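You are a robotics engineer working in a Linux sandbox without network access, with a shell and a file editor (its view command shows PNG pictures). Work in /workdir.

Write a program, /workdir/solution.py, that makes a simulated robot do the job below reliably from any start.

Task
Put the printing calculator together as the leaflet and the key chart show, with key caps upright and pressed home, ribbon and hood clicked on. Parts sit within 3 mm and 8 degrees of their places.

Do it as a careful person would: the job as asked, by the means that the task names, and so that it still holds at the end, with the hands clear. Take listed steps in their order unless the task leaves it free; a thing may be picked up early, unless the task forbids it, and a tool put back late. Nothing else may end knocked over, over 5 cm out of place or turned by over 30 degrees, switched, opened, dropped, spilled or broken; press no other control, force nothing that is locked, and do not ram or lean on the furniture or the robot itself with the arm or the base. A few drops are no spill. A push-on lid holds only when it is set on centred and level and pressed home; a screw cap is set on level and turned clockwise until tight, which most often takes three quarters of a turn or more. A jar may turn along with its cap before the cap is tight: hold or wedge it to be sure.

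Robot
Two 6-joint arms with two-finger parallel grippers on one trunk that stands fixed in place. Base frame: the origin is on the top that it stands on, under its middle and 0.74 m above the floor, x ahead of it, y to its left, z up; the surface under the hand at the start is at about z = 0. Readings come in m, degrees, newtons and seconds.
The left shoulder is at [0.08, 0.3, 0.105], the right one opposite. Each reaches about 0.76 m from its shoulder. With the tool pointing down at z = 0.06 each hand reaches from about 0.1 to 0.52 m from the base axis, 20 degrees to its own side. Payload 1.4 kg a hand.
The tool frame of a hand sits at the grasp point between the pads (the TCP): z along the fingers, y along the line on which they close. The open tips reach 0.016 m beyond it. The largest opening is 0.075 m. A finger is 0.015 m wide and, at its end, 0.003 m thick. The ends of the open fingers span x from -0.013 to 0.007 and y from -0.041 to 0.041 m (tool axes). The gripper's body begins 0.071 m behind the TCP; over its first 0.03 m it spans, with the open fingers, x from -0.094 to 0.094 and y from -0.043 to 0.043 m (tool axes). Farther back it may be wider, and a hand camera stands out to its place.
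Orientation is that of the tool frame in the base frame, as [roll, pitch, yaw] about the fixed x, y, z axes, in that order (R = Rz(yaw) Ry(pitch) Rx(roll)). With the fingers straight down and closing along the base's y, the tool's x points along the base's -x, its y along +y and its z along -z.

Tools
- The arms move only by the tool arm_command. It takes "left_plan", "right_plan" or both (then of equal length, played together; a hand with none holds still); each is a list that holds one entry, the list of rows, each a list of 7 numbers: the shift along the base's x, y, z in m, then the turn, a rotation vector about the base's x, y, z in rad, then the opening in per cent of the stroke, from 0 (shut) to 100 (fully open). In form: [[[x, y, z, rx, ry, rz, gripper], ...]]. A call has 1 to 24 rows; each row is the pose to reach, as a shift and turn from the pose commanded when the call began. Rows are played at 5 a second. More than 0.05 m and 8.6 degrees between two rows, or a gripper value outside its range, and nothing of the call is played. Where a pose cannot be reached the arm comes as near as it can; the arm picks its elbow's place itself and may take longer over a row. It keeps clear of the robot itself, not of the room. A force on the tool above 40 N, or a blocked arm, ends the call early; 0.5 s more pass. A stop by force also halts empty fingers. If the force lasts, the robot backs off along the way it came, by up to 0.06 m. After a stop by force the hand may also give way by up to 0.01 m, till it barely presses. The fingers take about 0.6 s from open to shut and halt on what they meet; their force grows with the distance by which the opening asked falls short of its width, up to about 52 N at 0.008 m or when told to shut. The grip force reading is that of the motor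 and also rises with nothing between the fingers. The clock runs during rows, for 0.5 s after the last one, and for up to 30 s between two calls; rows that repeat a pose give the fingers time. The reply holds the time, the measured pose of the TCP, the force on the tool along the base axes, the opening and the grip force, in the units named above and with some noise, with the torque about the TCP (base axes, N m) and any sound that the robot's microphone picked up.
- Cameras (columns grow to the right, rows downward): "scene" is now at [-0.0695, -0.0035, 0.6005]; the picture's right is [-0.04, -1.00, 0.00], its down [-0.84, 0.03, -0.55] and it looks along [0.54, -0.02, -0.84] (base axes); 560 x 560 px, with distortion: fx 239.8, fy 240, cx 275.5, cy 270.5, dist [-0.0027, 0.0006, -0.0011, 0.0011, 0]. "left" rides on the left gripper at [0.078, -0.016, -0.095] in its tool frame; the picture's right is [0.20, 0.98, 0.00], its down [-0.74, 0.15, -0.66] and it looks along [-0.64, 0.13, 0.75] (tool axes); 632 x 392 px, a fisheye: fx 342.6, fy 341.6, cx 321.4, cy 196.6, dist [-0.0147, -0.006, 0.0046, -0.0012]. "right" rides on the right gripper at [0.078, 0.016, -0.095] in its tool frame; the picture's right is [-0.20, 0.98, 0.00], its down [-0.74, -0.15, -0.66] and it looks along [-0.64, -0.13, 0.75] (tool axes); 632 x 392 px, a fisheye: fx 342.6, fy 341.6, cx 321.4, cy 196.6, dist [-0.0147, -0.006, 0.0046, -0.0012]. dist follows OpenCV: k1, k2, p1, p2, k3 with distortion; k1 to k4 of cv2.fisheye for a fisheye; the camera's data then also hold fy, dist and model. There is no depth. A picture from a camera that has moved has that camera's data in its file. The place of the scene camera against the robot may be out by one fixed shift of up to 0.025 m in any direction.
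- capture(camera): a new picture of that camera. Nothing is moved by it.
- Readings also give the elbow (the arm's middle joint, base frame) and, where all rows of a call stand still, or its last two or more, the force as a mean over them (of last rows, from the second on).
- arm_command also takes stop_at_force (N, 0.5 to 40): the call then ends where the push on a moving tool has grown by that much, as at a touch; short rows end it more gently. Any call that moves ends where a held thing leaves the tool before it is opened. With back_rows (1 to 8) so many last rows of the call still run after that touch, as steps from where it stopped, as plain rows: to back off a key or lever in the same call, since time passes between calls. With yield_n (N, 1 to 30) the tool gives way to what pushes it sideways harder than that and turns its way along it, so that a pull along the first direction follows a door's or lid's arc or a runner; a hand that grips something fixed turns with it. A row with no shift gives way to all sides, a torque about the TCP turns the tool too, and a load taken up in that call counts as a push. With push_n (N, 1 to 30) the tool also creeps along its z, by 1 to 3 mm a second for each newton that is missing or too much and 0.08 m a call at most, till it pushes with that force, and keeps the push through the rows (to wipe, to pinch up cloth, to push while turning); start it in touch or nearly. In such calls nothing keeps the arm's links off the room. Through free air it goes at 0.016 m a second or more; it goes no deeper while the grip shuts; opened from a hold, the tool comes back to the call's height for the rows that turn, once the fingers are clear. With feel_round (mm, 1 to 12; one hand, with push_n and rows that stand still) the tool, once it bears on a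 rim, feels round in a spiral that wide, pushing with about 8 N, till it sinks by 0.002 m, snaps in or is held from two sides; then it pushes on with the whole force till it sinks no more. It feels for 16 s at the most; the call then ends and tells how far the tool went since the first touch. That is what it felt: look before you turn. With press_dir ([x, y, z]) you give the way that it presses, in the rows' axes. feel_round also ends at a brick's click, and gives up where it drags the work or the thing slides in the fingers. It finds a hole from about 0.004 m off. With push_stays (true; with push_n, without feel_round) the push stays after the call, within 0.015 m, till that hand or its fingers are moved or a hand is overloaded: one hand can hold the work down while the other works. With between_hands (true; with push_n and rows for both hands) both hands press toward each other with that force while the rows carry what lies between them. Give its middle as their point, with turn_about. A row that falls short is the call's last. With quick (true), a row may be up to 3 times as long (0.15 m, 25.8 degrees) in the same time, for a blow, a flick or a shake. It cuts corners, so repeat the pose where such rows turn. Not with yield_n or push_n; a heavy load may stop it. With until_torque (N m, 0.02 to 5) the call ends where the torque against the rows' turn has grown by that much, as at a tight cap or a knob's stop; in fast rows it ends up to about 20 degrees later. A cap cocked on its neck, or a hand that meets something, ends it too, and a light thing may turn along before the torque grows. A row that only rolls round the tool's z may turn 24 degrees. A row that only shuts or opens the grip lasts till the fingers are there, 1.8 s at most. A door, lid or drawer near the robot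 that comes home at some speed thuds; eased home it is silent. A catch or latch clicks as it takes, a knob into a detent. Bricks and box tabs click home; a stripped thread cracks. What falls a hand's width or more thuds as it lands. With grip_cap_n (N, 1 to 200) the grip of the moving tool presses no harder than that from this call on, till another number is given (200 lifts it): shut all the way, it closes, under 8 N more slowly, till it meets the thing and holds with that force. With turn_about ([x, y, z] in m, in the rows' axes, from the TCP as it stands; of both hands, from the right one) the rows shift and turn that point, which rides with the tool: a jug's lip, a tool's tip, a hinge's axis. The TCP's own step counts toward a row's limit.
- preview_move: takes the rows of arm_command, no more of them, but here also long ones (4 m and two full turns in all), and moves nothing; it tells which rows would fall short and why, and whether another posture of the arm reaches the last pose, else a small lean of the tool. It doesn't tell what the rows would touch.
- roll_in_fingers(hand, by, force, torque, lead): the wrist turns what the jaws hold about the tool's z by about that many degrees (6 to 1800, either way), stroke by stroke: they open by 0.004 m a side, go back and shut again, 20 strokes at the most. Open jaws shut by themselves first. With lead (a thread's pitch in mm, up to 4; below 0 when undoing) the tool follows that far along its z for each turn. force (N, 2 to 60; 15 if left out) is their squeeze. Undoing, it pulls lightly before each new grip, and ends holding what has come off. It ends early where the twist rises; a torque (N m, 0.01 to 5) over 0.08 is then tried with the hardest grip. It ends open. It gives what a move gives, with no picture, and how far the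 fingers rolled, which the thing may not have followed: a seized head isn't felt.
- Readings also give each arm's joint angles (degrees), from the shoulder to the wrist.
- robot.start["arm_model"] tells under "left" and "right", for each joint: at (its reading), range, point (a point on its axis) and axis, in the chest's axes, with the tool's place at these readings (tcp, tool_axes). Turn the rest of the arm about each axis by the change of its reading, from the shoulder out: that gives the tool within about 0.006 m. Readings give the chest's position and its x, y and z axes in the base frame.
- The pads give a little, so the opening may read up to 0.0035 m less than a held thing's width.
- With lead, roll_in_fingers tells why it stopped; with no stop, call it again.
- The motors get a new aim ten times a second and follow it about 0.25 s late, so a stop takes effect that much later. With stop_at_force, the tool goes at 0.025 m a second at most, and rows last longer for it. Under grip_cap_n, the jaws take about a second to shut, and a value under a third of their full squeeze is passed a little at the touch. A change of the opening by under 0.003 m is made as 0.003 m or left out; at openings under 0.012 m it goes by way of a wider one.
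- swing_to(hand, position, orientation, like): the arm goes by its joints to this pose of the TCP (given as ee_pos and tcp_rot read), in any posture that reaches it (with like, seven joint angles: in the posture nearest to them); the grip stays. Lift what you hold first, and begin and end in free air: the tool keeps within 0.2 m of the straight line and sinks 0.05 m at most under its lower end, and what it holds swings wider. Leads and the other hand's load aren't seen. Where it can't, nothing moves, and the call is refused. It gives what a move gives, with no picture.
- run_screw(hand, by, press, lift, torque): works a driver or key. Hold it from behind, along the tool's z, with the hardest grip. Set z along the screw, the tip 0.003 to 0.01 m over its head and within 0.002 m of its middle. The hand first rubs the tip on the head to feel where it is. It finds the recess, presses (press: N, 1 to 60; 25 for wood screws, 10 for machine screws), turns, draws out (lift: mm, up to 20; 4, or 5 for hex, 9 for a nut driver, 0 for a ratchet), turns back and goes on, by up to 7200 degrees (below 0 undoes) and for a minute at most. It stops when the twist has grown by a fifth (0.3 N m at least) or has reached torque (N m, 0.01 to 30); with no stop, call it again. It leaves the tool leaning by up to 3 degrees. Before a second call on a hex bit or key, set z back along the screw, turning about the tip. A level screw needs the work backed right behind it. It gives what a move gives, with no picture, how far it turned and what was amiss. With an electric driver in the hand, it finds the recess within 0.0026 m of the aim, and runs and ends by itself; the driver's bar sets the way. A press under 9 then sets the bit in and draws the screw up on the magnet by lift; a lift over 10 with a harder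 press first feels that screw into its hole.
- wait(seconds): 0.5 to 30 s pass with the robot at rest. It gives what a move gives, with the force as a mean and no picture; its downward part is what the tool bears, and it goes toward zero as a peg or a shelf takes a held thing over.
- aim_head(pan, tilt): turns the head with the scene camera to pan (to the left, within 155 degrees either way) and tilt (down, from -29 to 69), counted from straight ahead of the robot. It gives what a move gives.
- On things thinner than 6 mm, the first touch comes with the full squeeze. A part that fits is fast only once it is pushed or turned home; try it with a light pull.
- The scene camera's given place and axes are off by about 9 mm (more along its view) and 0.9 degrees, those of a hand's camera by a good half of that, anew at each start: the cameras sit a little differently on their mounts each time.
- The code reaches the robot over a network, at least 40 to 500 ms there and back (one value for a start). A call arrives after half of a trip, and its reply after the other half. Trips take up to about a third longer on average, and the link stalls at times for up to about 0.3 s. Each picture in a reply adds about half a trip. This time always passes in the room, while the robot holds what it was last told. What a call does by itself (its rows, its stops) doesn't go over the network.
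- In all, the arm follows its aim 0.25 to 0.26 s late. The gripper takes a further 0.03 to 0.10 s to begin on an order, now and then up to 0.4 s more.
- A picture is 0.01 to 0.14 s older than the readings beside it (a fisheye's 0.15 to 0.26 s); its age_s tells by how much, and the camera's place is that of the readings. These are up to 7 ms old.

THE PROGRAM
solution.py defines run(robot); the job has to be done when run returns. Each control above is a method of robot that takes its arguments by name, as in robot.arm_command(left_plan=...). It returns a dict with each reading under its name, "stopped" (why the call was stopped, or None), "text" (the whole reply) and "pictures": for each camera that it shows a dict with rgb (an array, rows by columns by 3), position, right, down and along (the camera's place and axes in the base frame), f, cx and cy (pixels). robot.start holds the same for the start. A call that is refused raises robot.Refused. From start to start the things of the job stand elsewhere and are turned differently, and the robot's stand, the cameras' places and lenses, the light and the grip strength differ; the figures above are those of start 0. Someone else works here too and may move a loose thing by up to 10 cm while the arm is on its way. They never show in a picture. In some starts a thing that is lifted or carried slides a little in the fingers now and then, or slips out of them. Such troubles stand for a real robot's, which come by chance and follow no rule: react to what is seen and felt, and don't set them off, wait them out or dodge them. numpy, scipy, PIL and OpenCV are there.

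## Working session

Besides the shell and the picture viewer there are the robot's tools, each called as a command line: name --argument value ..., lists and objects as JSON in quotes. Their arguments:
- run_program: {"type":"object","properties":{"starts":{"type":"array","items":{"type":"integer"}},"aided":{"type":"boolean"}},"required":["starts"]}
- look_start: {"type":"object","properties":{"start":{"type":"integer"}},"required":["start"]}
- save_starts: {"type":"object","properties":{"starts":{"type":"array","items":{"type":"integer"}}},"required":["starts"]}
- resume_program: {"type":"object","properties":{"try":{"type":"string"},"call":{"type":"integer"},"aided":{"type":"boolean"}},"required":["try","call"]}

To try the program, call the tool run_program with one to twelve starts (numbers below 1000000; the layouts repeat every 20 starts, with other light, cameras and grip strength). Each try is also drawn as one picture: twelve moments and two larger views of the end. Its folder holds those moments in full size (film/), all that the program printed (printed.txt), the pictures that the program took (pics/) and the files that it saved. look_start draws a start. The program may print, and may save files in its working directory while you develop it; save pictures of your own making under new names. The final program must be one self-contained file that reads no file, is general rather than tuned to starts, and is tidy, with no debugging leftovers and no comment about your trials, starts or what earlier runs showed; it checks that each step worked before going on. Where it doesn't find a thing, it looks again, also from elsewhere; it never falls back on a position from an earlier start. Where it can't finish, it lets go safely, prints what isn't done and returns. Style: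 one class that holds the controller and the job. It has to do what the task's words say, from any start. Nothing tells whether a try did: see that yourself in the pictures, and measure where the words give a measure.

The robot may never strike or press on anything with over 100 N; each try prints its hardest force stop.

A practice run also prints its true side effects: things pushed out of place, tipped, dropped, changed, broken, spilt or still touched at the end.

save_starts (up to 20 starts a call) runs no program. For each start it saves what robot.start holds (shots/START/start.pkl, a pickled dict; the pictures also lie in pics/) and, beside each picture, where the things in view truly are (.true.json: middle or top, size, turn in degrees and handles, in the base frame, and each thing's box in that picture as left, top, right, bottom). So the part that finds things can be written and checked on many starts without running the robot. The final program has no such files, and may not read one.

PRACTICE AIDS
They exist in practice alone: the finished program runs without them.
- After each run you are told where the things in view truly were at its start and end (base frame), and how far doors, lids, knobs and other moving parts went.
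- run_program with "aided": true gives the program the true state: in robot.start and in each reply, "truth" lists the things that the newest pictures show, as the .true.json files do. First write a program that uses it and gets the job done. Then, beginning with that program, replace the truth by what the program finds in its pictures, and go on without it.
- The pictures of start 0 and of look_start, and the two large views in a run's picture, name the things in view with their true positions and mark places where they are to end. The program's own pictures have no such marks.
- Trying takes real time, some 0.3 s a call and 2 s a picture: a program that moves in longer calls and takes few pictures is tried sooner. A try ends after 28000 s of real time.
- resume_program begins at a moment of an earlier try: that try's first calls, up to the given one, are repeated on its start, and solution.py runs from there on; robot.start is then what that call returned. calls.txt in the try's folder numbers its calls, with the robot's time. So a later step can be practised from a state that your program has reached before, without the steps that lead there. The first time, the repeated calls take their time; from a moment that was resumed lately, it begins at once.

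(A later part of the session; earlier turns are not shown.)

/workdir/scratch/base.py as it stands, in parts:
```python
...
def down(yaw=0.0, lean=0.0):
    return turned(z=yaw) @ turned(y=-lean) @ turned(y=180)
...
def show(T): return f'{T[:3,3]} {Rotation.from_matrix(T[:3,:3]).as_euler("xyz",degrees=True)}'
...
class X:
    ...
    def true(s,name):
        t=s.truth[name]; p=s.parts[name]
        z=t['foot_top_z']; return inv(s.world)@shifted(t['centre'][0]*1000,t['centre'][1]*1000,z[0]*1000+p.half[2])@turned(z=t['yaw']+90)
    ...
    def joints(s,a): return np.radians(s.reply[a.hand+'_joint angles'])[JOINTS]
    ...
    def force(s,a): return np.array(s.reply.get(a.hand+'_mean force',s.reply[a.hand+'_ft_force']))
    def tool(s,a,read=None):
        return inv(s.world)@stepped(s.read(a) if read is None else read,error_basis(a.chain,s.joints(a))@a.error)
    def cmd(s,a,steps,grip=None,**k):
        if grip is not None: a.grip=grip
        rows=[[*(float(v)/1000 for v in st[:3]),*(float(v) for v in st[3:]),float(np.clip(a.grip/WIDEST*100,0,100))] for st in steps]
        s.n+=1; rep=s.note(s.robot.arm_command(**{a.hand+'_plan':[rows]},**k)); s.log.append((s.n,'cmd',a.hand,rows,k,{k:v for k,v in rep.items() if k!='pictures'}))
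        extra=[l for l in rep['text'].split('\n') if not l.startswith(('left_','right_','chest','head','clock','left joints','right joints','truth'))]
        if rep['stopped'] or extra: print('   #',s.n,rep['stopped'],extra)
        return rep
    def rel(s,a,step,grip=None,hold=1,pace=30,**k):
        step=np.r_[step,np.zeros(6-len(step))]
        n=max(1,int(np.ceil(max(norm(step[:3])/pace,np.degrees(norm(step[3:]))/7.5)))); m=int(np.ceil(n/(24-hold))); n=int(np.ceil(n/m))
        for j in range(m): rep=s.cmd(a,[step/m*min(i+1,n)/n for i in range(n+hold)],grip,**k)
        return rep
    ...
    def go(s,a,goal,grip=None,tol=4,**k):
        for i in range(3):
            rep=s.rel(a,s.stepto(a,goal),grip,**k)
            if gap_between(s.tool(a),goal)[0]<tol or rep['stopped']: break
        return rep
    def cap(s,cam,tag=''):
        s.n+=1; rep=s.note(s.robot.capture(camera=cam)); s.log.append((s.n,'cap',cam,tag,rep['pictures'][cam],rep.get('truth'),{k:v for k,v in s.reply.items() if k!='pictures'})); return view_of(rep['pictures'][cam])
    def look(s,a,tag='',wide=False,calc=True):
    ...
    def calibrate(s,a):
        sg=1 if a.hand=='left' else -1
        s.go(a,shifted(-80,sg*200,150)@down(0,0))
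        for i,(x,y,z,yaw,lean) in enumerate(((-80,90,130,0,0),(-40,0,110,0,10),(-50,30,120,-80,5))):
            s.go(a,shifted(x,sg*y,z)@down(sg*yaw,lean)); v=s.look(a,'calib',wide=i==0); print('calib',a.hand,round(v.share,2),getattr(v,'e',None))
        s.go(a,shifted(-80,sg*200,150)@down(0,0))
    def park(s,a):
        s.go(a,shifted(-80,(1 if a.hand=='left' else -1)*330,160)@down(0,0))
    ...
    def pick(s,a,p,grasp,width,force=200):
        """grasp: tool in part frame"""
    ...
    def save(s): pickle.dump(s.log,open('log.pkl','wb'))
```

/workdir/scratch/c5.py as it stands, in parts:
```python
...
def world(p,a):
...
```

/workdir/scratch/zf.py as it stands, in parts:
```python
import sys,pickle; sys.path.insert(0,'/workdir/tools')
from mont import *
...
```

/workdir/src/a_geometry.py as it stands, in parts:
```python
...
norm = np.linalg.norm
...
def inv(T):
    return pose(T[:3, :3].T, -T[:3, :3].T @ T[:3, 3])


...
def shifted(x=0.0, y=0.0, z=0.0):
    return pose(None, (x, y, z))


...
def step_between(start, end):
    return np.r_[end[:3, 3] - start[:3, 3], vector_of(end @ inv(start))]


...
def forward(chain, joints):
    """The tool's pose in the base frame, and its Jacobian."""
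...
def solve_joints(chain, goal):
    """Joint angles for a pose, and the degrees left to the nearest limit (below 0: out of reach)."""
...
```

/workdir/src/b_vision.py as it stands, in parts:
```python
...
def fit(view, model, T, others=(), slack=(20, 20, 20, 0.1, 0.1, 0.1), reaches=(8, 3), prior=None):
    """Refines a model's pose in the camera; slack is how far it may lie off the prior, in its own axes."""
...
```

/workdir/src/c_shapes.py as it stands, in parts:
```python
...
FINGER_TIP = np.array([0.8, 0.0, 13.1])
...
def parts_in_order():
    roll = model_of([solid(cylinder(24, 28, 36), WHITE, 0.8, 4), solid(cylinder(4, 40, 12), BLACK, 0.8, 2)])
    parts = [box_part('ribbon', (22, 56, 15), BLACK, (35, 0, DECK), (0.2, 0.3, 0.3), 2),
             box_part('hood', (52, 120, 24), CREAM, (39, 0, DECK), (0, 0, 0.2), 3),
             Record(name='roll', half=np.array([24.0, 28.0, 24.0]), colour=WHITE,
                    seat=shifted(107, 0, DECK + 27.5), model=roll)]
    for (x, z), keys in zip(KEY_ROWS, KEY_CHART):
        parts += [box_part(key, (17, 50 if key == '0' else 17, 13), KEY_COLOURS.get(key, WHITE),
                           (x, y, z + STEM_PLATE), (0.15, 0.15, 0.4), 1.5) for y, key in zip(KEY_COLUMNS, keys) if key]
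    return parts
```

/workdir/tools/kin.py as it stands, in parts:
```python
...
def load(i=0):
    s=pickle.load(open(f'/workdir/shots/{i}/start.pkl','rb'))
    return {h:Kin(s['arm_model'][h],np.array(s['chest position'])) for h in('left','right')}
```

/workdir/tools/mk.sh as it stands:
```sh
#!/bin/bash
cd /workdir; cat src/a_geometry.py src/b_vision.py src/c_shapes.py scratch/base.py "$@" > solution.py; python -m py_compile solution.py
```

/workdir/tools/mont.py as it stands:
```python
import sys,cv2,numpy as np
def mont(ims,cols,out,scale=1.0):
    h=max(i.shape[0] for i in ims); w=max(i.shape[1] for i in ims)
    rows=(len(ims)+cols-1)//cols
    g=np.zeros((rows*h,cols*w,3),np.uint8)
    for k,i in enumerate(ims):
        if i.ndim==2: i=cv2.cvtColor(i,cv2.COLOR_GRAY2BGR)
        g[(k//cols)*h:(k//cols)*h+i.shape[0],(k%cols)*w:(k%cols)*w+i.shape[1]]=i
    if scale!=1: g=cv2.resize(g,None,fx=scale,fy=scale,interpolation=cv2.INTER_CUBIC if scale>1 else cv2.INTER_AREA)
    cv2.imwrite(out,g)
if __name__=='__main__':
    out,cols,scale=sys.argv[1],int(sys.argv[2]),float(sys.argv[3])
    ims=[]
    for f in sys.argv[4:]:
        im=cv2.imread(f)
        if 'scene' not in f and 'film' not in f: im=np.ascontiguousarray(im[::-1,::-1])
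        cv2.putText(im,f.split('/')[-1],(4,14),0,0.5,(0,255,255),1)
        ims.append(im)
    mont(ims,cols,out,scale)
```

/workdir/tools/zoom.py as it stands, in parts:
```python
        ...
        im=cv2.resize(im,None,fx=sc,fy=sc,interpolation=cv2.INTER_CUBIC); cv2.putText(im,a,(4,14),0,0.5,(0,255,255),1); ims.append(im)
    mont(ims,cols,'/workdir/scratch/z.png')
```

run_program --starts '[0]' --aided true

```text
start 0: the program ran to its end; ended at 199 s after 143 calls; force stops 0; side effects: none; picture: runs/007_start0/film.png
truly, at the start (base frame, m): paper roll middle [0.34, -0.185, 0.028], turned -90.0 degrees; zero key cap middle [0.226, 0.244, 0.011], turned -98.0 degrees; one key cap middle [0.344, 0.244, 0.011], turned -91.0 degrees; two key cap middle [0.255, -0.17, 0.011], turned 6.0 degrees; three key cap middle [0.404, 0.184, 0.011], turned -94.0 degrees; four key cap middle [0.284, 0.244, 0.011], turned -177.0 degrees; five key cap middle [0.404, 0.304, 0.011], turned -97.0 degrees; six key cap middle [0.255, -0.29, 0.011], turned -90.0 degrees; seven key cap middle [0.344, 0.184, 0.011], turned 7.0 degrees; eight key cap middle [0.255, -0.23, 0.011], turned -93.0 degrees; nine key cap middle [0.344, 0.304, 0.011], turned -176.0 degrees; total key cap middle [0.284, 0.184, 0.011], turned -96.0 degrees; plus key cap middle [0.404, 0.244, 0.011], turned -89.0 degrees; minus key cap middle [0.284, 0.304, 0.011], turned 8.0 degrees; ribbon cassette middle [0.34, -0.285, 0.012], turned -90.0 degrees; printer hood middle [0.423, -0.23, 0.016], turned -90.0 degrees
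truly, at the end (base frame, m): paper roll middle [0.34, -0.185, 0.028], turned -90.0 degrees; zero key cap middle [0.226, 0.244, 0.011], turned -98.0 degrees; one key cap middle [0.344, 0.244, 0.011], turned -91.0 degrees; two key cap middle [0.255, -0.17, 0.011], turned 6.0 degrees; three key cap middle [0.404, 0.184, 0.011], turned -94.0 degrees; four key cap middle [0.284, 0.244, 0.011], turned -177.0 degrees; five key cap middle [0.307, 0.021, 0.052], turned -90.0 degrees; six key cap middle [0.255, -0.29, 0.011], turned -90.0 degrees; seven key cap middle [0.344, 0.184, 0.011], turned 7.0 degrees; eight key cap middle [0.255, -0.23, 0.011], turned -93.0 degrees; nine key cap middle [0.344, 0.304, 0.011], turned -176.0 degrees; total key cap middle [0.284, 0.184, 0.011], turned -96.0 degrees; plus key cap middle [0.404, 0.244, 0.011], turned -89.0 degrees; minus key cap middle [0.284, 0.304, 0.011], turned 8.0 degrees; ribbon cassette middle [0.34, -0.285, 0.012], turned -90.0 degrees; printer hood middle [0.423, -0.23, 0.016], turned -90.0 degrees
8] [179.78   2.45 179.51] 0.72 1.0
dither2 err [ 0.53 -0.32 -0.33 -0.26 -0.13  0.37] inhand [-0.66  0.17  8.26] [179.87   2.47 179.46] 0.74 1.0
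dither2 err [-0.08  0.41 -0.57  0.41  0.03 -0.05] inhand [-0.71  0.28  8.33] [179.68   2.43 179.49] 0.73 1.0
dither2 err [ 0.18 -0.01 -0.91 -0.28  0.09 -0.12] inhand [-0.63  0.22  8.24] [179.84   2.39 179.37] 0.75 1.0
dither2 err [-0.05 -0.39  1.44  0.06  0.01  0.19] inhand [-0.75  0.18  8.33] [179.83   2.53 179.51] 0.73 1.0
down err [-0.5  -0.02  1.83  0.24  0.01  0.18] inhand [-0.79  0.26  8.39] [179.67   2.41 179.53] 0.72 1.0
     F [ 0.56 -0.38  0.6 ]
down err [-0.47 -0.1   3.25  0.36 -0.03  0.18] inhand [-0.8   0.25  8.41] [179.59   2.41 179.52] 0.71 0.96
     F [ 0.58 -0.4   0.41]
down err [-0.25 -0.16  5.06  0.04 -0.14  0.27] inhand [-0.71  0.17  8.32] [179.88   2.33 179.6 ] 0.71 1.0
     F [ 0.49 -0.47  0.68]
down err [-0.32 -0.31  7.1   0.2   0.01  0.2 ] inhand [-0.85  0.25  8.44] [179.73   2.48 179.54] 0.7 1.0
     F [ 0.92 -0.56  0.45]
down err [-0.66 -0.12  9.    0.13 -0.    0.2 ] inhand [-0.93  0.28  8.53] [179.87   2.45 179.56] 0.7 1.0
     F [ 0.65 -0.33  0.48]
down err [-1.24  0.11 10.21  0.2   0.16  0.14] inhand [-0.86  0.25  8.44] [179.79   2.43 179.53] 0.7 1.0
     F [ 1.21 -0.52  0.98]
down err [-1.26  0.07 12.12  0.2   0.09  0.1 ] inhand [-0.87  0.25  8.47] [179.82   2.33 179.49] 0.7 1.0
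     F [ 0.87 -0.23  0.8 ]
down err [-1.3   0.06 13.96  0.08  0.03  0.07] inhand [-0.87  0.29  8.46] [179.94   2.26 179.47] 0.7 1.0
     F [0.1  0.12 0.94]
down err [-1.3   0.08 14.13  0.24  0.11  0.11] inhand [-0.9   0.27  8.48] [179.82   2.28 179.53] 0.69 1.0
     F [ 1.4  -0.87  2.97]
down err [-1.33  0.02 14.29  0.27  0.11  0.15] inhand [-0.92  0.29  8.5 ] [179.84   2.31 179.54] 0.68 1.0
     F [ 1.6  -1.04  5.06]
down err [-1.25  0.05 14.25  0.42  0.36  0.11] inhand [-0.87  0.27  8.45] [179.87   2.34 179.53] 0.69 1.0
     F [ 2.04 -1.33  5.67]
down err [-1.25  0.02 14.31  0.45  0.33  0.09] inhand [-0.89  0.28  8.48] [179.88   2.3  179.51] 0.69 1.0
     F [ 0.9  -0.52  6.23]
down err [-1.27  0.05 14.4   0.34  0.36  0.05] inhand [-0.94  0.31  8.52] [179.99   2.34 179.52] 0.69 1.0
     F [ 2.18 -1.08  7.91]
   # 138 None ['heard: snap']
down err [-1.65 -0.27 15.32  0.68  0.37  0.1 ] inhand [-0.89  0.25  8.47] [179.79   2.32 179.56] 0.67 1.0
     F [ 2.14 -1.31  8.25]
{'name': 'five key cap', 'centre': [0.307, 0.021, 0.052], 'size': [0.017, 0.017, 0.013], 'yaw': -90.0, 'tilt': 0, 'foot_top_z': [0.045, 0.058]}
```

```bash
cd /workdir && head -75 runs/007_start0/printed.txt; cat > tools/pv.py <<'EOF'
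"""pv.py run scale cols tag|index[:x0,y0,x1,y1] ..."""
import sys,pickle; sys.path.insert(0,'/workdir/tools')
from mont import *
import glob
L=[e for e in pickle.load(open(glob.glob(f'/workdir/runs/{sys.argv[1]}*/log.pkl')[0],'rb')) if e[1]=='cap']; sc=float(sys.argv[2]); ims=[]
for a in sys.argv[4:]:
    k,_,box=a.partition(':')
    for e in L:
        if str(e[0])==k or e[3]==k:
            im=e[4]['rgb'][:,:,::-1]
            if e[2]!='scene': im=im[::-1,::-1]
            if box: x0,y0,x1,y1=map(int,box.split(',')); im=im[y0:y1,x0:x1]
            im=cv2.resize((255*(im/255.)**.7).astype(np.uint8),None,fx=sc,fy=sc,interpolation=cv2.INTER_CUBIC); cv2.putText(im,f'{e[0]} {e[3]}',(4,14),0,0.5,(0,255,255),1); ims.append(im)
mont(ims,int(sys.argv[3]),'/workdir/scratch/z.png')
EOF
python tools/pv.py 007 1.3 2 under held first after see
```

```text
eye left 0.9629629629629629 [ 9.28 -0.28  2.63]
eye right 0.8775510204081632 [ 0.49  0.01 -6.37]
calib right 0.85 [ 4.6  -9.3  -2.44 -2.86  0.97 -0.27]
calib right 0.76 [-0.18 -1.08 -0.35 -0.24  0.15  0.26]
calib right 0.66 [-0.52 -0.49  0.02 -0.55  0.35 -0.07]
calib left 0.8 [ 1.16  2.88 -2.7   1.72 -1.36 -0.58]
calib left 0.74 [ 1.1   1.07 -0.58  0.27  0.03 -0.12]
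calib left 0.65 [-0.25  0.19 -0.52  0.45  0.08 -0.03]
touch [-32.81 212.2   26.84] [-0.25  0.23  0.54]
touch [-32.91 212.22  24.54] [0.47 0.29 0.84]
touch [-32.5  211.94  22.34] [ 0.   -0.26  0.41]
touch [-32.7  212.05  19.74] [0.94 0.03 0.65]
touch [-32.4  212.06  18.94] [ 1.19 -0.06  1.44]
touch [-32.21 212.27  18.75] [ 0.63 -0.28  4.66]
touch [-32.21 212.27  18.75] [ 0.98 -0.22  4.88]
touch [-32.21 212.27  18.65] [ 1.26 -0.2   7.21]
touch [-32.21 212.17  18.45] [ 1.2  -0.44  8.66]
touch [ 23.52 273.02  25.01] [0.78 0.21 0.76]
touch [ 23.3  273.43  23.22] [ 0.41 -0.08  0.72]
touch [ 23.31 273.25  21.02] [0.46 0.1  0.62]
touch [ 23.51 273.46  19.23] [1.42 0.27 1.66]
touch [ 23.62 273.16  19.12] [0.76 0.05 3.12]
touch [ 23.61 273.26  19.02] [1.5  0.15 4.27]
touch [ 23.71 273.26  18.92] [1.84 0.11 4.93]
touch [ 23.71 273.46  18.72] [ 0.26 -0.07  5.66]
touch [ 23.72 273.26  18.62] [0.76 0.25 7.86]
  see 5 0.78 [ 52.39 308.72  10.5 ] [ 0.    0.   -6.37] truth [ 54.  304.   10.5] [ 0.  0. -7.]
  see 5 0.75 [ 50.98 309.35  10.5 ] [ 0.   -0.   -6.26] truth [ 54.  304.   10.5] [ 0.  0. -7.]
  at grasp [0.99 0.16 8.68] [ 179.83    0.44 -179.97] [ 0.2 -0.1  3.4]
  closed 16.2 51.9
  expected in hand [0.82 0.   8.59] [ 179.63   -0.44 -179.97]
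  seen in hand [-0.83  0.01  8.42] [179.76   2.46 179.4 ] 0.98 16.2
first err [ 0.98  2.13 -1.71 -0.24  0.42  0.23] inhand [-0.66  0.19  8.27] [179.85   2.37 179.19] 0.75 1.0
upset err [-1.67  4.53 -1.45 -0.32  0.5   0.21] inhand [-0.72  0.23  8.31] [179.94   2.44 179.18] 0.73 1.0
back err [ 0.49 -0.35  0.44 -0.58 -0.1   0.02] inhand [-0.84  0.23  8.45] [179.93   2.58 179.41] 0.73 1.0
back err [-0.28 -1.32  0.11  0.03 -0.17 -0.18] inhand [-0.85  0.26  8.45] [179.83   2.59 179.36] 0.73 1.0
back err [-0.39  0.96 -1.45  0.42  0.    0.34] inhand [-0.89  0.31  8.51] [179.9    2.63 179.41] 0.72 0.98
back err [ 0.69  0.79 -0.82  0.13  0.21  0.17] inhand [-0.81  0.27  8.4 ] [179.58   2.59 179.48] 0.74 1.0
back err [ 0.03 -1.15  0.68 -0.24  0.03 -0.21] inhand [-0.87  0.27  8.49] [179.87   2.55 179.3 ] 0.74 1.0
upset err [-3.24  1.78 -0.62 -0.06  0.35 -0.1 ] inhand [-0.96  0.32  8.57] [179.88   2.64 179.41] 0.72 1.0
dither err [-0.83 -0.14  1.2   0.37 -0.48 -0.12] inhand [-0.89  0.26  8.49] [179.62   2.67 179.49] 0.7 1.0
dither err [-0.16  0.11 -0.16  0.04 -0.33 -0.17] inhand [-0.79  0.23  8.39] [179.67   2.57 179.57] 0.73 1.0
dither err [ 0.54 -0.34  0.35 -0.38  0.12  0.3 ] inhand [-0.88  0.27  8.48] [179.92   2.64 179.48] 0.73 1.0
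dither err [-0.34 -0.67  0.24  0.24 -0.06 -0.27] inhand [-0.79  0.25  8.37] [179.54   2.61 179.5 ] 0.74 1.0
dither err [ 0.08  0.43  0.49 -0.28 -0.05  0.04] inhand [-0.71  0.18  8.29] [179.86   2.59 179.34] 0.73 1.0
upset err [-3.88  3.98 -4.79  0.22  0.45  0.11] inhand [-0.8   0.29  8.4 ] [179.93   2.53 179.38] 0.74 0.98
dither2 err [ 0.49 -0.17  2.92 -0.21 -0.52 -0.28] inhand [-0.77  0.24  8.38] [179.78   2.45 179.51] 0.72 1.0
dither2 err [ 0.53 -0.32 -0.33 -0.26 -0.13  0.37] inhand [-0.66  0.17  8.26] [179.87   2.47 179.46] 0.74 1.0
dither2 err [-0.08  0.41 -0.57  0.41  0.03 -0.05] inhand [-0.71  0.28  8.33] [179.68   2.43 179.49] 0.73 1.0
dither2 err [ 0.18 -0.01 -0.91 -0.28  0.09 -0.12] inhand [-0.63  0.22  8.24] [179.84   2.39 179.37] 0.75 1.0
dither2 err [-0.05 -0.39  1.44  0.06  0.01  0.19] inhand [-0.75  0.18  8.33] [179.83   2.53 179.51] 0.73 1.0
down err [-0.5  -0.02  1.83  0.24  0.01  0.18] inhand [-0.79  0.26  8.39] [179.67   2.41 179.53] 0.72 1.0
     F [ 0.56 -0.38  0.6 ]
down err [-0.47 -0.1   3.25  0.36 -0.03  0.18] inhand [-0.8   0.25  8.41] [179.59   2.41 179.52] 0.71 0.96
     F [ 0.58 -0.4   0.41]
down err [-0.25 -0.16  5.06  0.04 -0.14  0.27] inhand [-0.71  0.17  8.32] [179.88   2.33 179.6 ] 0.71 1.0
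     F [ 0.49 -0.47  0.68]
down err [-0.32 -0.31  7.1   0.2   0.01  0.2 ] inhand [-0.85  0.25  8.44] [179.73   2.48 179.54] 0.7 1.0
     F [ 0.92 -0.56  0.45]
down err [-0.66 -0.12  9.    0.13 -0.    0.2 ] inhand [-0.93  0.28  8.53] [179.87   2.45 179.56] 0.7 1.0
     F [ 0.65 -0.33  0.48]
down err [-1.24  0.11 10.21  0.2   0.16  0.14] inhand [-0.86  0.25  8.44] [179.79   2.43 179.53] 0.7 1.0
     F [ 1.21 -0.52  0.98]
down err [-1.26  0.07 12.12  0.2   0.09  0.1 ] inhand [-0.87  0.25  8.47] [179.82   2.33 179.49] 0.7 1.0
     F [ 0.87 -0.23  0.8 ]
down err [-1.3   0.06 13.96  0.08  0.03  0.07] inhand [-0.87  0.29  8.46] [179.94   2.26 179.47] 0.7 1.0
     F [0.1  0.12 0.94]
down err [-1.3   0.08 14.13  0.24  0.11  0.11] inhand [-0.9   0.27  8.48] [179.82   2.28 179.53] 0.69 1.0
     F [ 1.4  -0.87  2.97]
down err [-1.33  0.02 14.29  0.27  0.11  0.15] inhand [-0.92  0.29  8.5 ] [179.84   2.31 179.54] 0.68 1.0
     F [ 1.6  -1.04  5.06]
down err [-1.25  0.05 14.25  0.42  0.36  0.11] inhand [-0.87  0.27  8.45] [179.87   2.34 179.53] 0.69 1.0
     F [ 2.04 -1.33  5.67]
down err [-1.25  0.02 14.31  0.45  0.33  0.09] inhand [-0.89  0.28  8.48] [179.88   2.3  179.51] 0.69 1.0
     F [ 0.9  -0.52  6.23]
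```

View /workdir/scratch/z.png

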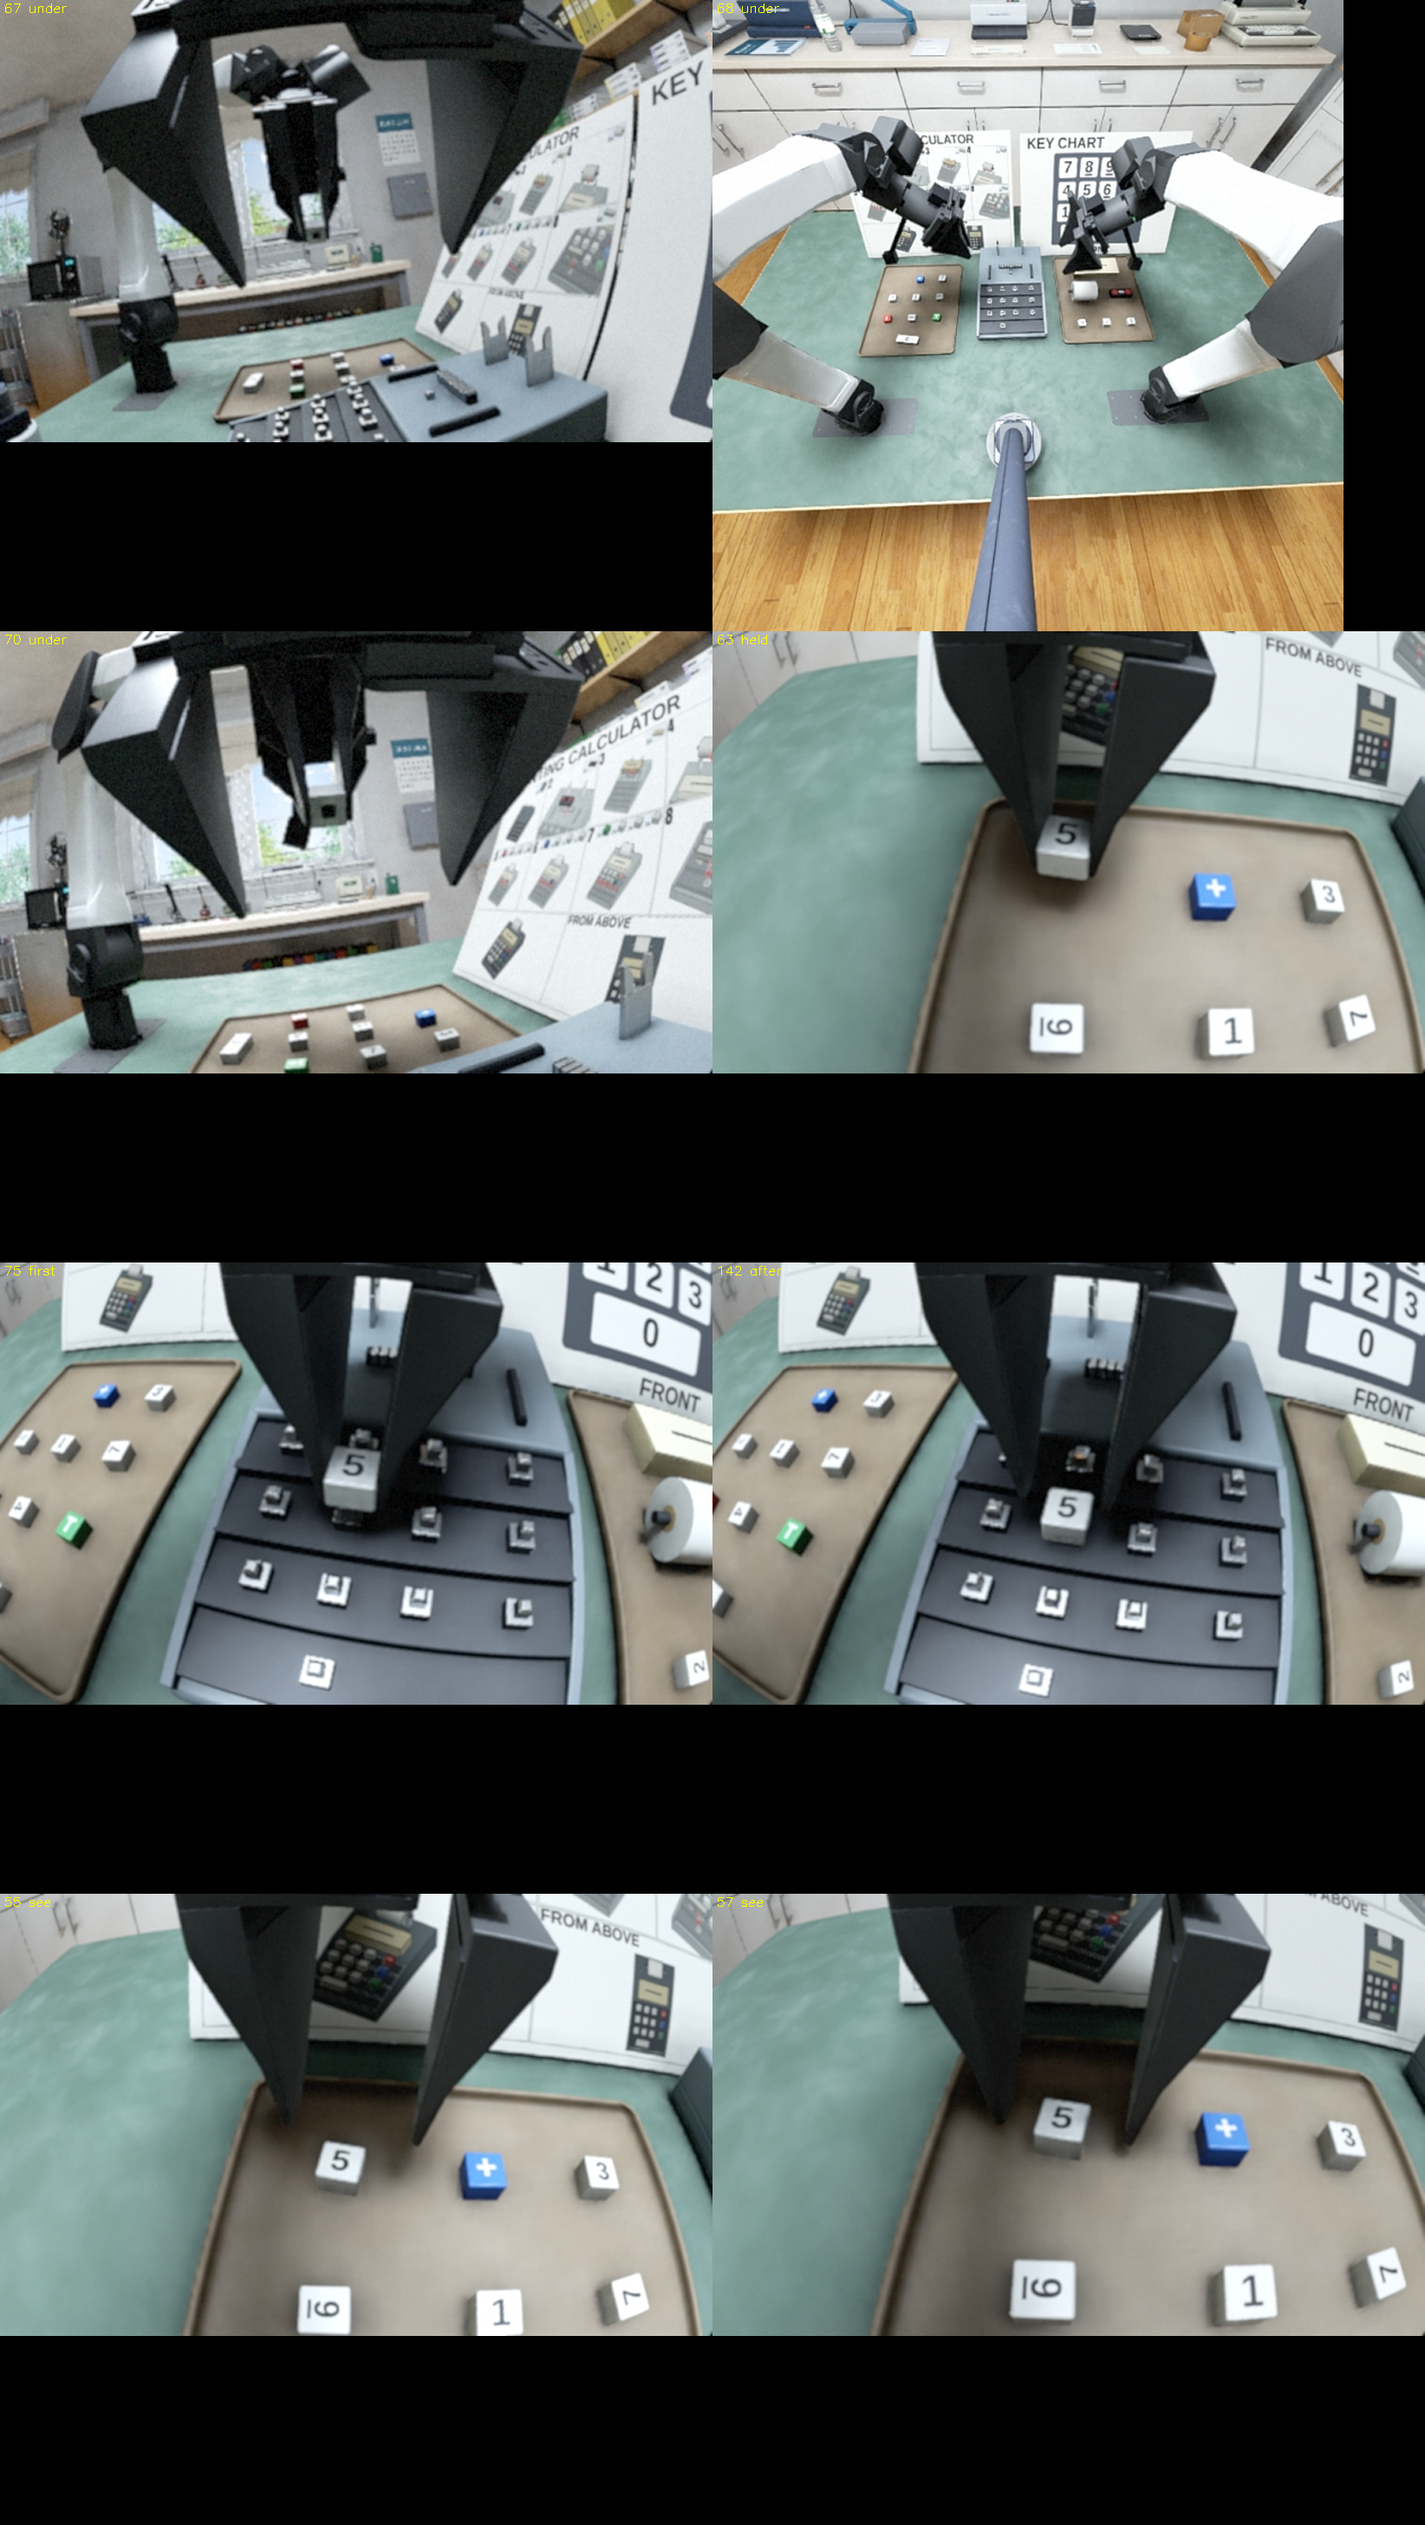

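```bash
cd /workdir && sed -i 's/(x, y, z + STEM_PLATE), (0.15/(x, y, z + 7), (0.15/' src/c_shapes.py && cat > scratch/e5.py <<'EOF'
def grasp_of(p,quarter,lean):
    a=np.radians(lean); low=5*np.cos(a)+6.2*abs(np.sin(a))
    z={'roll':0.,'hood':0.,'ribbon':0.}.get(p.name,0.); z=max(z,low+2-p.half[2])
    return shifted(z=z)@down(90*quarter,lean)@shifted(*(np.array([0,0,5.])-FINGER_TIP))
def plan(x,p,T):
    best=[]
    for a in x.arms.values():
        for k in (-1,0,1,2):
            w=2*p.half[1-k%2]
            if w>60 or (p.name=='roll' and k%2==0) or (p.name=='ribbon' and k%2): continue
            for lean in (0,10,20,30):
                g=grasp_of(p,k,lean)
                room=min(solve_joints(a.chain,x.world@shifted(z=z)@t@g)[1] for t in (T,p.seat) for z in (0,35))
                best.append((min(room,10)-.2*lean+.01*room,a.hand,k,lean,w,room))
    return max(best)
def run(robot):
    x=X(robot)
    try:
        L,R=x.arms['left'],x.arms['right']
        x.park(R); x.park(L); x.calibrate(R); x.park(R); x.calibrate(L); x.park(L); last=L
        tests={'7':(0,1.2,'push'),'8':(0,2,'push'),'9':(0,3,'push'),'-':(2,0,'push'),'4':(-2,0,'push'),'5':(0,4,'feel'),'6':(3,3,'feel'),'+':(0,0,'feel'),'1':(0,0,'stop'),'2':(-3.5,0,'feel'),'3':(1.5,1.5,'stop'),'T':(0,0,'push'),'0':(0,0,'push')}
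        for p in x.parts.values():
            x.cap('scene'); T=x.true(p.name); _,h,k,lean,w,room=plan(x,p,T); a=x.arms[h]; print('=====',p.name,h,k,lean,round(room))
            if a is not last: x.park(last); last=a
            x.pick(a,p,grasp_of(p,k,lean),w,25 if p.name=='roll' else 200)
            if p.name in('hood','ribbon'):
                x.go(R,shifted(-20,-90,190)@down(90,50)); x.go(L,shifted(-20,120,170)@down(-90,55),grip=75); x.cap('left','under')
                x.go(L,shifted(-20,40,150)@down(-90,55)); x.cap('left','under'); x.go(L,shifted(-20,120,170)@down(-90,55)); x.park(L)
            dx,dy,how=tests.get(p.name,(0,0,'push'))
            up=dict(ribbon=15,hood=22,roll=22).get(p.name,13); goal=shifted(dx,dy,up)@p.seat
            def err(tag,goal=goal):
                v=x.look(a,tag); p.inhand=v.inhand; T=v.tool@v.inhand; e=step_between(goal,T); print(tag,'off',e*np.repeat([1,57.3],3),'inhand',show(v.inhand),round(v.share,2),round(v.held.share,2),x.force(a)); return step_between(v.tool,goal@inv(v.inhand))
            x.go(a,shifted(z=30)@goal@inv(p.inhand)); x.go(a,goal@inv(p.inhand)); e=err('first')
            J=forward(a.chain,x.joints(a))[1]
            for i in range(3):
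                b=np.r_[0,0,4,0,0,0]+J@np.radians([.7,0,0,0,1,1]); x.cmd(a,[e+b*f for k in range(10) for f in [(-1)**k*(1-k/10)]*2]+[e]*3); e=err('dither')
                if norm(e[:2])<.6: break
            x.rel(a,[0,0,-up-3],pace=2.5,hold=2); err('down',p.seat)
            if p.name=='roll': pass
            elif how=='push':
                for n in (15,25):
                    r=x.cmd(a,[np.zeros(6)]*12,push_n=n,press_dir=[0,0,-1]); err('pushed',p.seat)
                    if 'heard' in r['text']: break
            elif how=='feel': r=x.cmd(a,[np.zeros(6)]*6,push_n=15,press_dir=[0,0,-1],feel_round=5); err('felt',p.seat)
            else:
                r=x.rel(a,[0,0,-40],pace=4,stop_at_force=14); err('stopped',p.seat)
            for i in range(5):
                f=x.force(a)[2]
                if f<1.5: break
                x.rel(a,[0,0,min(f*1.2,15)],hold=3)
            err('eased',p.seat)
            x.rel(a,[0,0,0],grip=min(75,w+9),hold=4,grip_cap_n=200); a.held=None; x.rel(a,[0,0,35],pace=10); v=x.look(a,'after'); x.placed.append(p)
            f=fit(v,p.model,v.T@p.seat,[v.hand],slack=(5,5,5,.1,.1,.1),reaches=(6,3)); print('seen',step_between(p.seat,inv(v.T)@f.pose)*np.repeat([1,57.3],3),round(f.share,2)); print(x.truth[p.name])
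        x.park(last); x.cap('scene','end')
    finally:
        x.save()
EOF
tools/mk.sh scratch/e5.py; python - <<'EOF'
import pickle,sys,json,time
sys.path.insert(0,'/workdir'); import solution as S
for i,dx,dy in((0,0,0),(14,0,-100),(3,0,100)):
    class R: start=pickle.load(open(f'/workdir/shots/{i}/start.pkl','rb'))
    R.start['truth']=json.load(open(f'/workdir/shots/{i}/pics/000_scene.true.json'))['things']
    x=S.X(R,(350+dx,dy,0)); t=time.time()
    for p in x.parts.values():
        if p.name in x.truth: print(i,p.name,[round(v,1) if isinstance(v,float) else v for v in S.plan(x,p,x.true(p.name))])
    print(time.time()-t)
EOF
```

```text
eye left 0.9629629629629629 [ 9.28 -0.28  2.63]
eye right 0.8775510204081632 [ 0.49  0.01 -6.37]
0 ribbon [np.float64(7.7), 'right', 0, 10, np.float64(56.0), np.float64(9.6)]
0 hood [np.float64(6.2), 'right', 1, 20, np.float64(52.0), np.float64(19.9)]
0 roll [np.float64(4.1), 'left', -1, 30, np.float64(48.0), np.float64(14.7)]
0 7 [np.float64(10.1), 'left', -1, 0, np.float64(17.0), np.float64(10.1)]
0 8 [np.float64(8.1), 'right', 1, 10, np.float64(17.0), np.float64(13.2)]
0 9 [np.float64(8.1), 'left', 0, 10, np.float64(17.0), np.float64(13.7)]
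0 - [np.float64(6.7), 'left', -1, 10, np.float64(17.0), np.float64(8.6)]
0 4 [np.float64(10.1), 'left', 0, 0, np.float64(17.0), np.float64(13.9)]
0 5 [np.float64(10.1), 'left', 0, 0, np.float64(17.0), np.float64(11.4)]
0 6 [np.float64(10.1), 'right', 0, 0, np.float64(17.0), np.float64(10.4)]
0 + [np.float64(8.1), 'left', -1, 10, np.float64(17.0), np.float64(14.6)]
0 1 [np.float64(10.2), 'left', 0, 0, np.float64(17.0), np.float64(17.3)]
0 2 [np.float64(10.1), 'right', 0, 0, np.float64(17.0), np.float64(11.4)]
0 3 [np.float64(10.1), 'left', 0, 0, np.float64(17.0), np.float64(12.6)]
0 T [np.float64(8.2), 'left', -1, 10, np.float64(17.0), np.float64(19.1)]
0 0 [np.float64(10.2), 'left', 0, 0, np.float64(50.0), np.float64(18.5)]
3.95986008644104
eye left 0.95 [-7.2  -3.21  2.1 ]
eye right 0.7941176470588235 [-0.28 -3.35 -0.45]
14 ribbon [np.float64(8.2), 'right', 0, 10, np.float64(56.0), np.float64(20.2)]
14 hood [np.float64(8.3), 'right', 1, 0, np.float64(52.0), np.float64(8.2)]
14 roll [np.float64(5.4), 'right', 1, 20, np.float64(48.0), np.float64(9.3)]
14 7 [np.float64(7.0), 'left', -1, 10, np.float64(17.0), np.float64(8.9)]
14 8 [np.float64(10.1), 'right', 1, 0, np.float64(17.0), np.float64(12.3)]
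14 9 [np.float64(4.2), 'left', 0, 30, np.float64(17.0), np.float64(17.7)]
14 - [np.float64(4.3), 'left', -1, 30, np.float64(17.0), np.float64(26.6)]
14 4 [np.float64(8.1), 'left', 0, 10, np.float64(17.0), np.float64(12.5)]
14 5 [np.float64(7.4), 'left', -1, 10, np.float64(17.0), np.float64(9.3)]
14 6 [np.float64(10.2), 'right', 0, 0, np.float64(17.0), np.float64(16.8)]
14 + [np.float64(5.6), 'left', -1, 20, np.float64(17.0), np.float64(9.5)]
14 1 [np.float64(8.2), 'left', -1, 10, np.float64(17.0), np.float64(19.3)]
14 2 [np.float64(10.2), 'right', 0, 0, np.float64(17.0), np.float64(18.5)]
14 3 [np.float64(6.3), 'left', -1, 20, np.float64(17.0), np.float64(26.5)]
14 T [np.float64(8.2), 'right', 1, 10, np.float64(17.0), np.float64(17.9)]
14 0 [np.float64(8.2), 'left', -1, 10, np.float64(17.0), np.float64(19.3)]
4.066551685333252
eye left 0.9215686274509803 [-6.88  4.5   2.85]
eye right 0.8529411764705882 [ 0.93 -1.52 -1.04]
3 ribbon [np.float64(4.2), 'right', 0, 30, np.float64(56.0), np.float64(16.6)]
3 hood [np.float64(4.2), 'right', 1, 30, np.float64(52.0), np.float64(24.4)]
3 roll [np.float64(5.4), 'left', -1, 20, np.float64(48.0), np.float64(9.3)]
3 7 [np.float64(10.2), 'left', -1, 0, np.float64(17.0), np.float64(16.1)]
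3 8 [np.float64(8.2), 'left', -1, 10, np.float64(17.0), np.float64(15.2)]
3 9 [np.float64(10.1), 'left', 0, 0, np.float64(17.0), np.float64(12.3)]
3 - [np.float64(10.0), 'left', -1, 0, np.float64(17.0), np.float64(9.9)]
3 4 [np.float64(10.2), 'left', 0, 0, np.float64(17.0), np.float64(18.0)]
3 5 [np.float64(10.2), 'left', 0, 0, np.float64(17.0), np.float64(17.2)]
3 6 [np.float64(6.2), 'right', 1, 20, np.float64(17.0), np.float64(24.2)]
3 + [np.float64(10.1), 'left', 0, 0, np.float64(17.0), np.float64(13.7)]
3 1 [np.float64(10.2), 'left', -1, 0, np.float64(17.0), np.float64(20.6)]
3 2 [np.float64(10.2), 'left', -1, 0, np.float64(17.0), np.float64(15.5)]
3 3 [np.float64(10.2), 'left', -1, 0, np.float64(17.0), np.float64(19.0)]
3 T [np.float64(10.2), 'left', 0, 0, np.float64(17.0), np.float64(17.2)]
3 0 [np.float64(10.2), 'left', -1, 0, np.float64(17.0), np.float64(22.0)]
4.339173078536987
```

```bash
cd /workdir && sed -i "s/    for a in x.arms.values():/    for a in [x.arms['left' if T[1,3]>0 else 'right']]:/" scratch/e5.py && tools/mk.sh scratch/e5.py
```

```text
(no output)
```

run_program --starts '[0]' --aided true

```text
start 0: the program crashed; ended at 222 s after 155 calls; force stops 0; side effects: none; picture: runs/008_start0/film.png
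truly, at the start (base frame, m): paper roll middle [0.34, -0.185, 0.028], turned -90.0 degrees; zero key cap middle [0.226, 0.244, 0.011], turned -98.0 degrees; one key cap middle [0.344, 0.244, 0.011], turned -91.0 degrees; two key cap middle [0.255, -0.17, 0.011], turned 6.0 degrees; three key cap middle [0.404, 0.184, 0.011], turned -94.0 degrees; four key cap middle [0.284, 0.244, 0.011], turned -177.0 degrees; five key cap middle [0.404, 0.304, 0.011], turned -97.0 degrees; six key cap middle [0.255, -0.29, 0.011], turned -90.0 degrees; seven key cap middle [0.344, 0.184, 0.011], turned 7.0 degrees; eight key cap middle [0.255, -0.23, 0.011], turned -93.0 degrees; nine key cap middle [0.344, 0.304, 0.011], turned -176.0 degrees; total key cap middle [0.284, 0.184, 0.011], turned -96.0 degrees; plus key cap middle [0.404, 0.244, 0.011], turned -89.0 degrees; minus key cap middle [0.284, 0.304, 0.011], turned 8.0 degrees; ribbon cassette middle [0.34, -0.285, 0.012], turned -90.0 degrees; printer hood middle [0.423, -0.23, 0.016], turned -90.0 degrees
truly, at the end (base frame, m): paper roll middle [0.457, 0.0, 0.078], turned -90.0 degrees; zero key cap middle [0.226, 0.244, 0.011], turned -98.0 degrees; one key cap middle [0.344, 0.244, 0.011], turned -91.0 degrees; two key cap middle [0.255, -0.17, 0.011], turned 6.0 degrees; three key cap middle [0.404, 0.184, 0.011], turned -94.0 degrees; four key cap middle [0.284, 0.244, 0.011], turned -177.0 degrees; five key cap middle [0.404, 0.304, 0.011], turned -97.0 degrees; six key cap middle [0.255, -0.29, 0.011], turned -90.0 degrees; seven key cap middle [0.344, 0.184, 0.011], turned 7.0 degrees; eight key cap middle [0.255, -0.23, 0.011], turned -93.0 degrees; nine key cap middle [0.344, 0.304, 0.011], turned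 -176.0 degrees; total key cap middle [0.284, 0.184, 0.011], turned -96.0 degrees; minus key cap middle [0.284, 0.304, 0.011], turned 8.0 degrees; printer hood middle [0.389, 0.0, 0.063], turned -90.0 degrees; key tray middle [0.324, 0.244, 0.006], turned -90.0 degrees; printing calculator middle [0.35, 0.0, 0.045], turned -90.0 degrees
 -8.55 -185.55   28.  ] [ 0.   -0.    0.07] truth [ -10. -185.   28.] [0. 0. 0.]
  see roll 0.69 [  -8.86 -187.35   28.  ] [ 0.   -0.    0.15] truth [ -10. -185.   28.] [0. 0. 0.]
  at grasp [ 0.15 -3.95  6.53] [-179.92   29.98  -89.99] [ 0.3  0.5 -0.3]
  closed 47.7 25.6
  expected in hand [-1.44  0.    6.19] [150.04  -0.03 -90.41]
  seen in hand [-0.92 -0.02  5.27] [149.72  -0.32 -89.76] 0.7111111111111111 47.7
first off [ 0.13  0.33 -0.42 -5.26  0.16 -0.76] inhand [-0.89  0.08  4.78] [144.51   0.11 -89.38] 0.72 0.77 [-0.5  0.1  0. ]
dither off [-0.7   0.95 -5.36 -0.97  0.57 -0.04] inhand [-0.71  0.11  4.77] [144.23   0.32 -89.64] 0.64 0.62 [ 0.86  0.38 -0.59]
dither off [-2.06  1.69  0.14  0.01 -0.48  0.56] inhand [-0.71  0.14  4.76] [144.1    0.51 -89.88] 0.68 0.75 [ 0.6   0.29 -1.  ]
dither off [ 0.69 -0.32  1.11  0.   -0.26 -0.22] inhand [-0.72  0.14  4.77] [144.01   0.62 -89.92] 0.68 0.76 [-0.62 -0.1  -1.08]
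down off [ 0.94 -1.27 -0.55 -0.21  0.08 -0.49] inhand [-0.8   0.13  4.81] [144.08   0.83 -90.01] 0.58 0.68 [1.66 0.31 2.95]
   no calc 0.5035714285714286 141
eased off [ 0.78 -1.22  0.7   0.04 -0.49 -0.48] inhand [-0.84  0.11  4.85] [144.09   1.   -90.1 ] 0.5 0.72 [-0.99 -0.04 -1.38]
seen [ 0.32 -0.34 -0.29  0.44 -1.48 -0.13] 0.56
{'name': 'paper roll', 'centre': [0.457, 0.0, 0.078], 'size': [0.08, 0.048, 0.048], 'yaw': -90.0, 'tilt': 0, 'foot_top_z': [0.054, 0.102]}
===== 7 left -1 0 10
Traceback (most recent call last):
  File "solution.py", line 555, in run
    x.pick(a,p,grasp_of(p,k,lean),w,25 if p.name=='roll' else 200)
    ~~~~~~^^^^^^^^^^^^^^^^^^^^^^^^^^^^^^^^^^^^^^^^^^^^^^^^^^^^^^^^
  File "solution.py", line 523, in pick
    s.go(a,shifted(z=30+p.half[2])@g); s.cap(a.hand); T=s.true(p.name); g=T@grasp; s.go(a,shifted(z=30+p.half[2])@g)
                                       ~~~~~^^^^^^^^
  File "solution.py", line 484, in cap
    s.n+=1; rep=s.note(s.robot.capture(camera=cam)); s.log.append((s.n,'cap',cam,tag,rep['pictures'][cam],rep.get('truth'),{k:v for k,v in s.reply.items() if k!='pictures'})); return view_of(rep['pictures'][cam])
                ~~~~~~^^^^^^^^^^^^^^^^^^^^^^^^^^^^^
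  File "solution.py", line 451, in note
    s.truth[NAMES[t['name'].split()[0]]]=t
            ~~~~~^^^^^^^^^^^^^^^^^^^^^^
KeyError: 'key'
```

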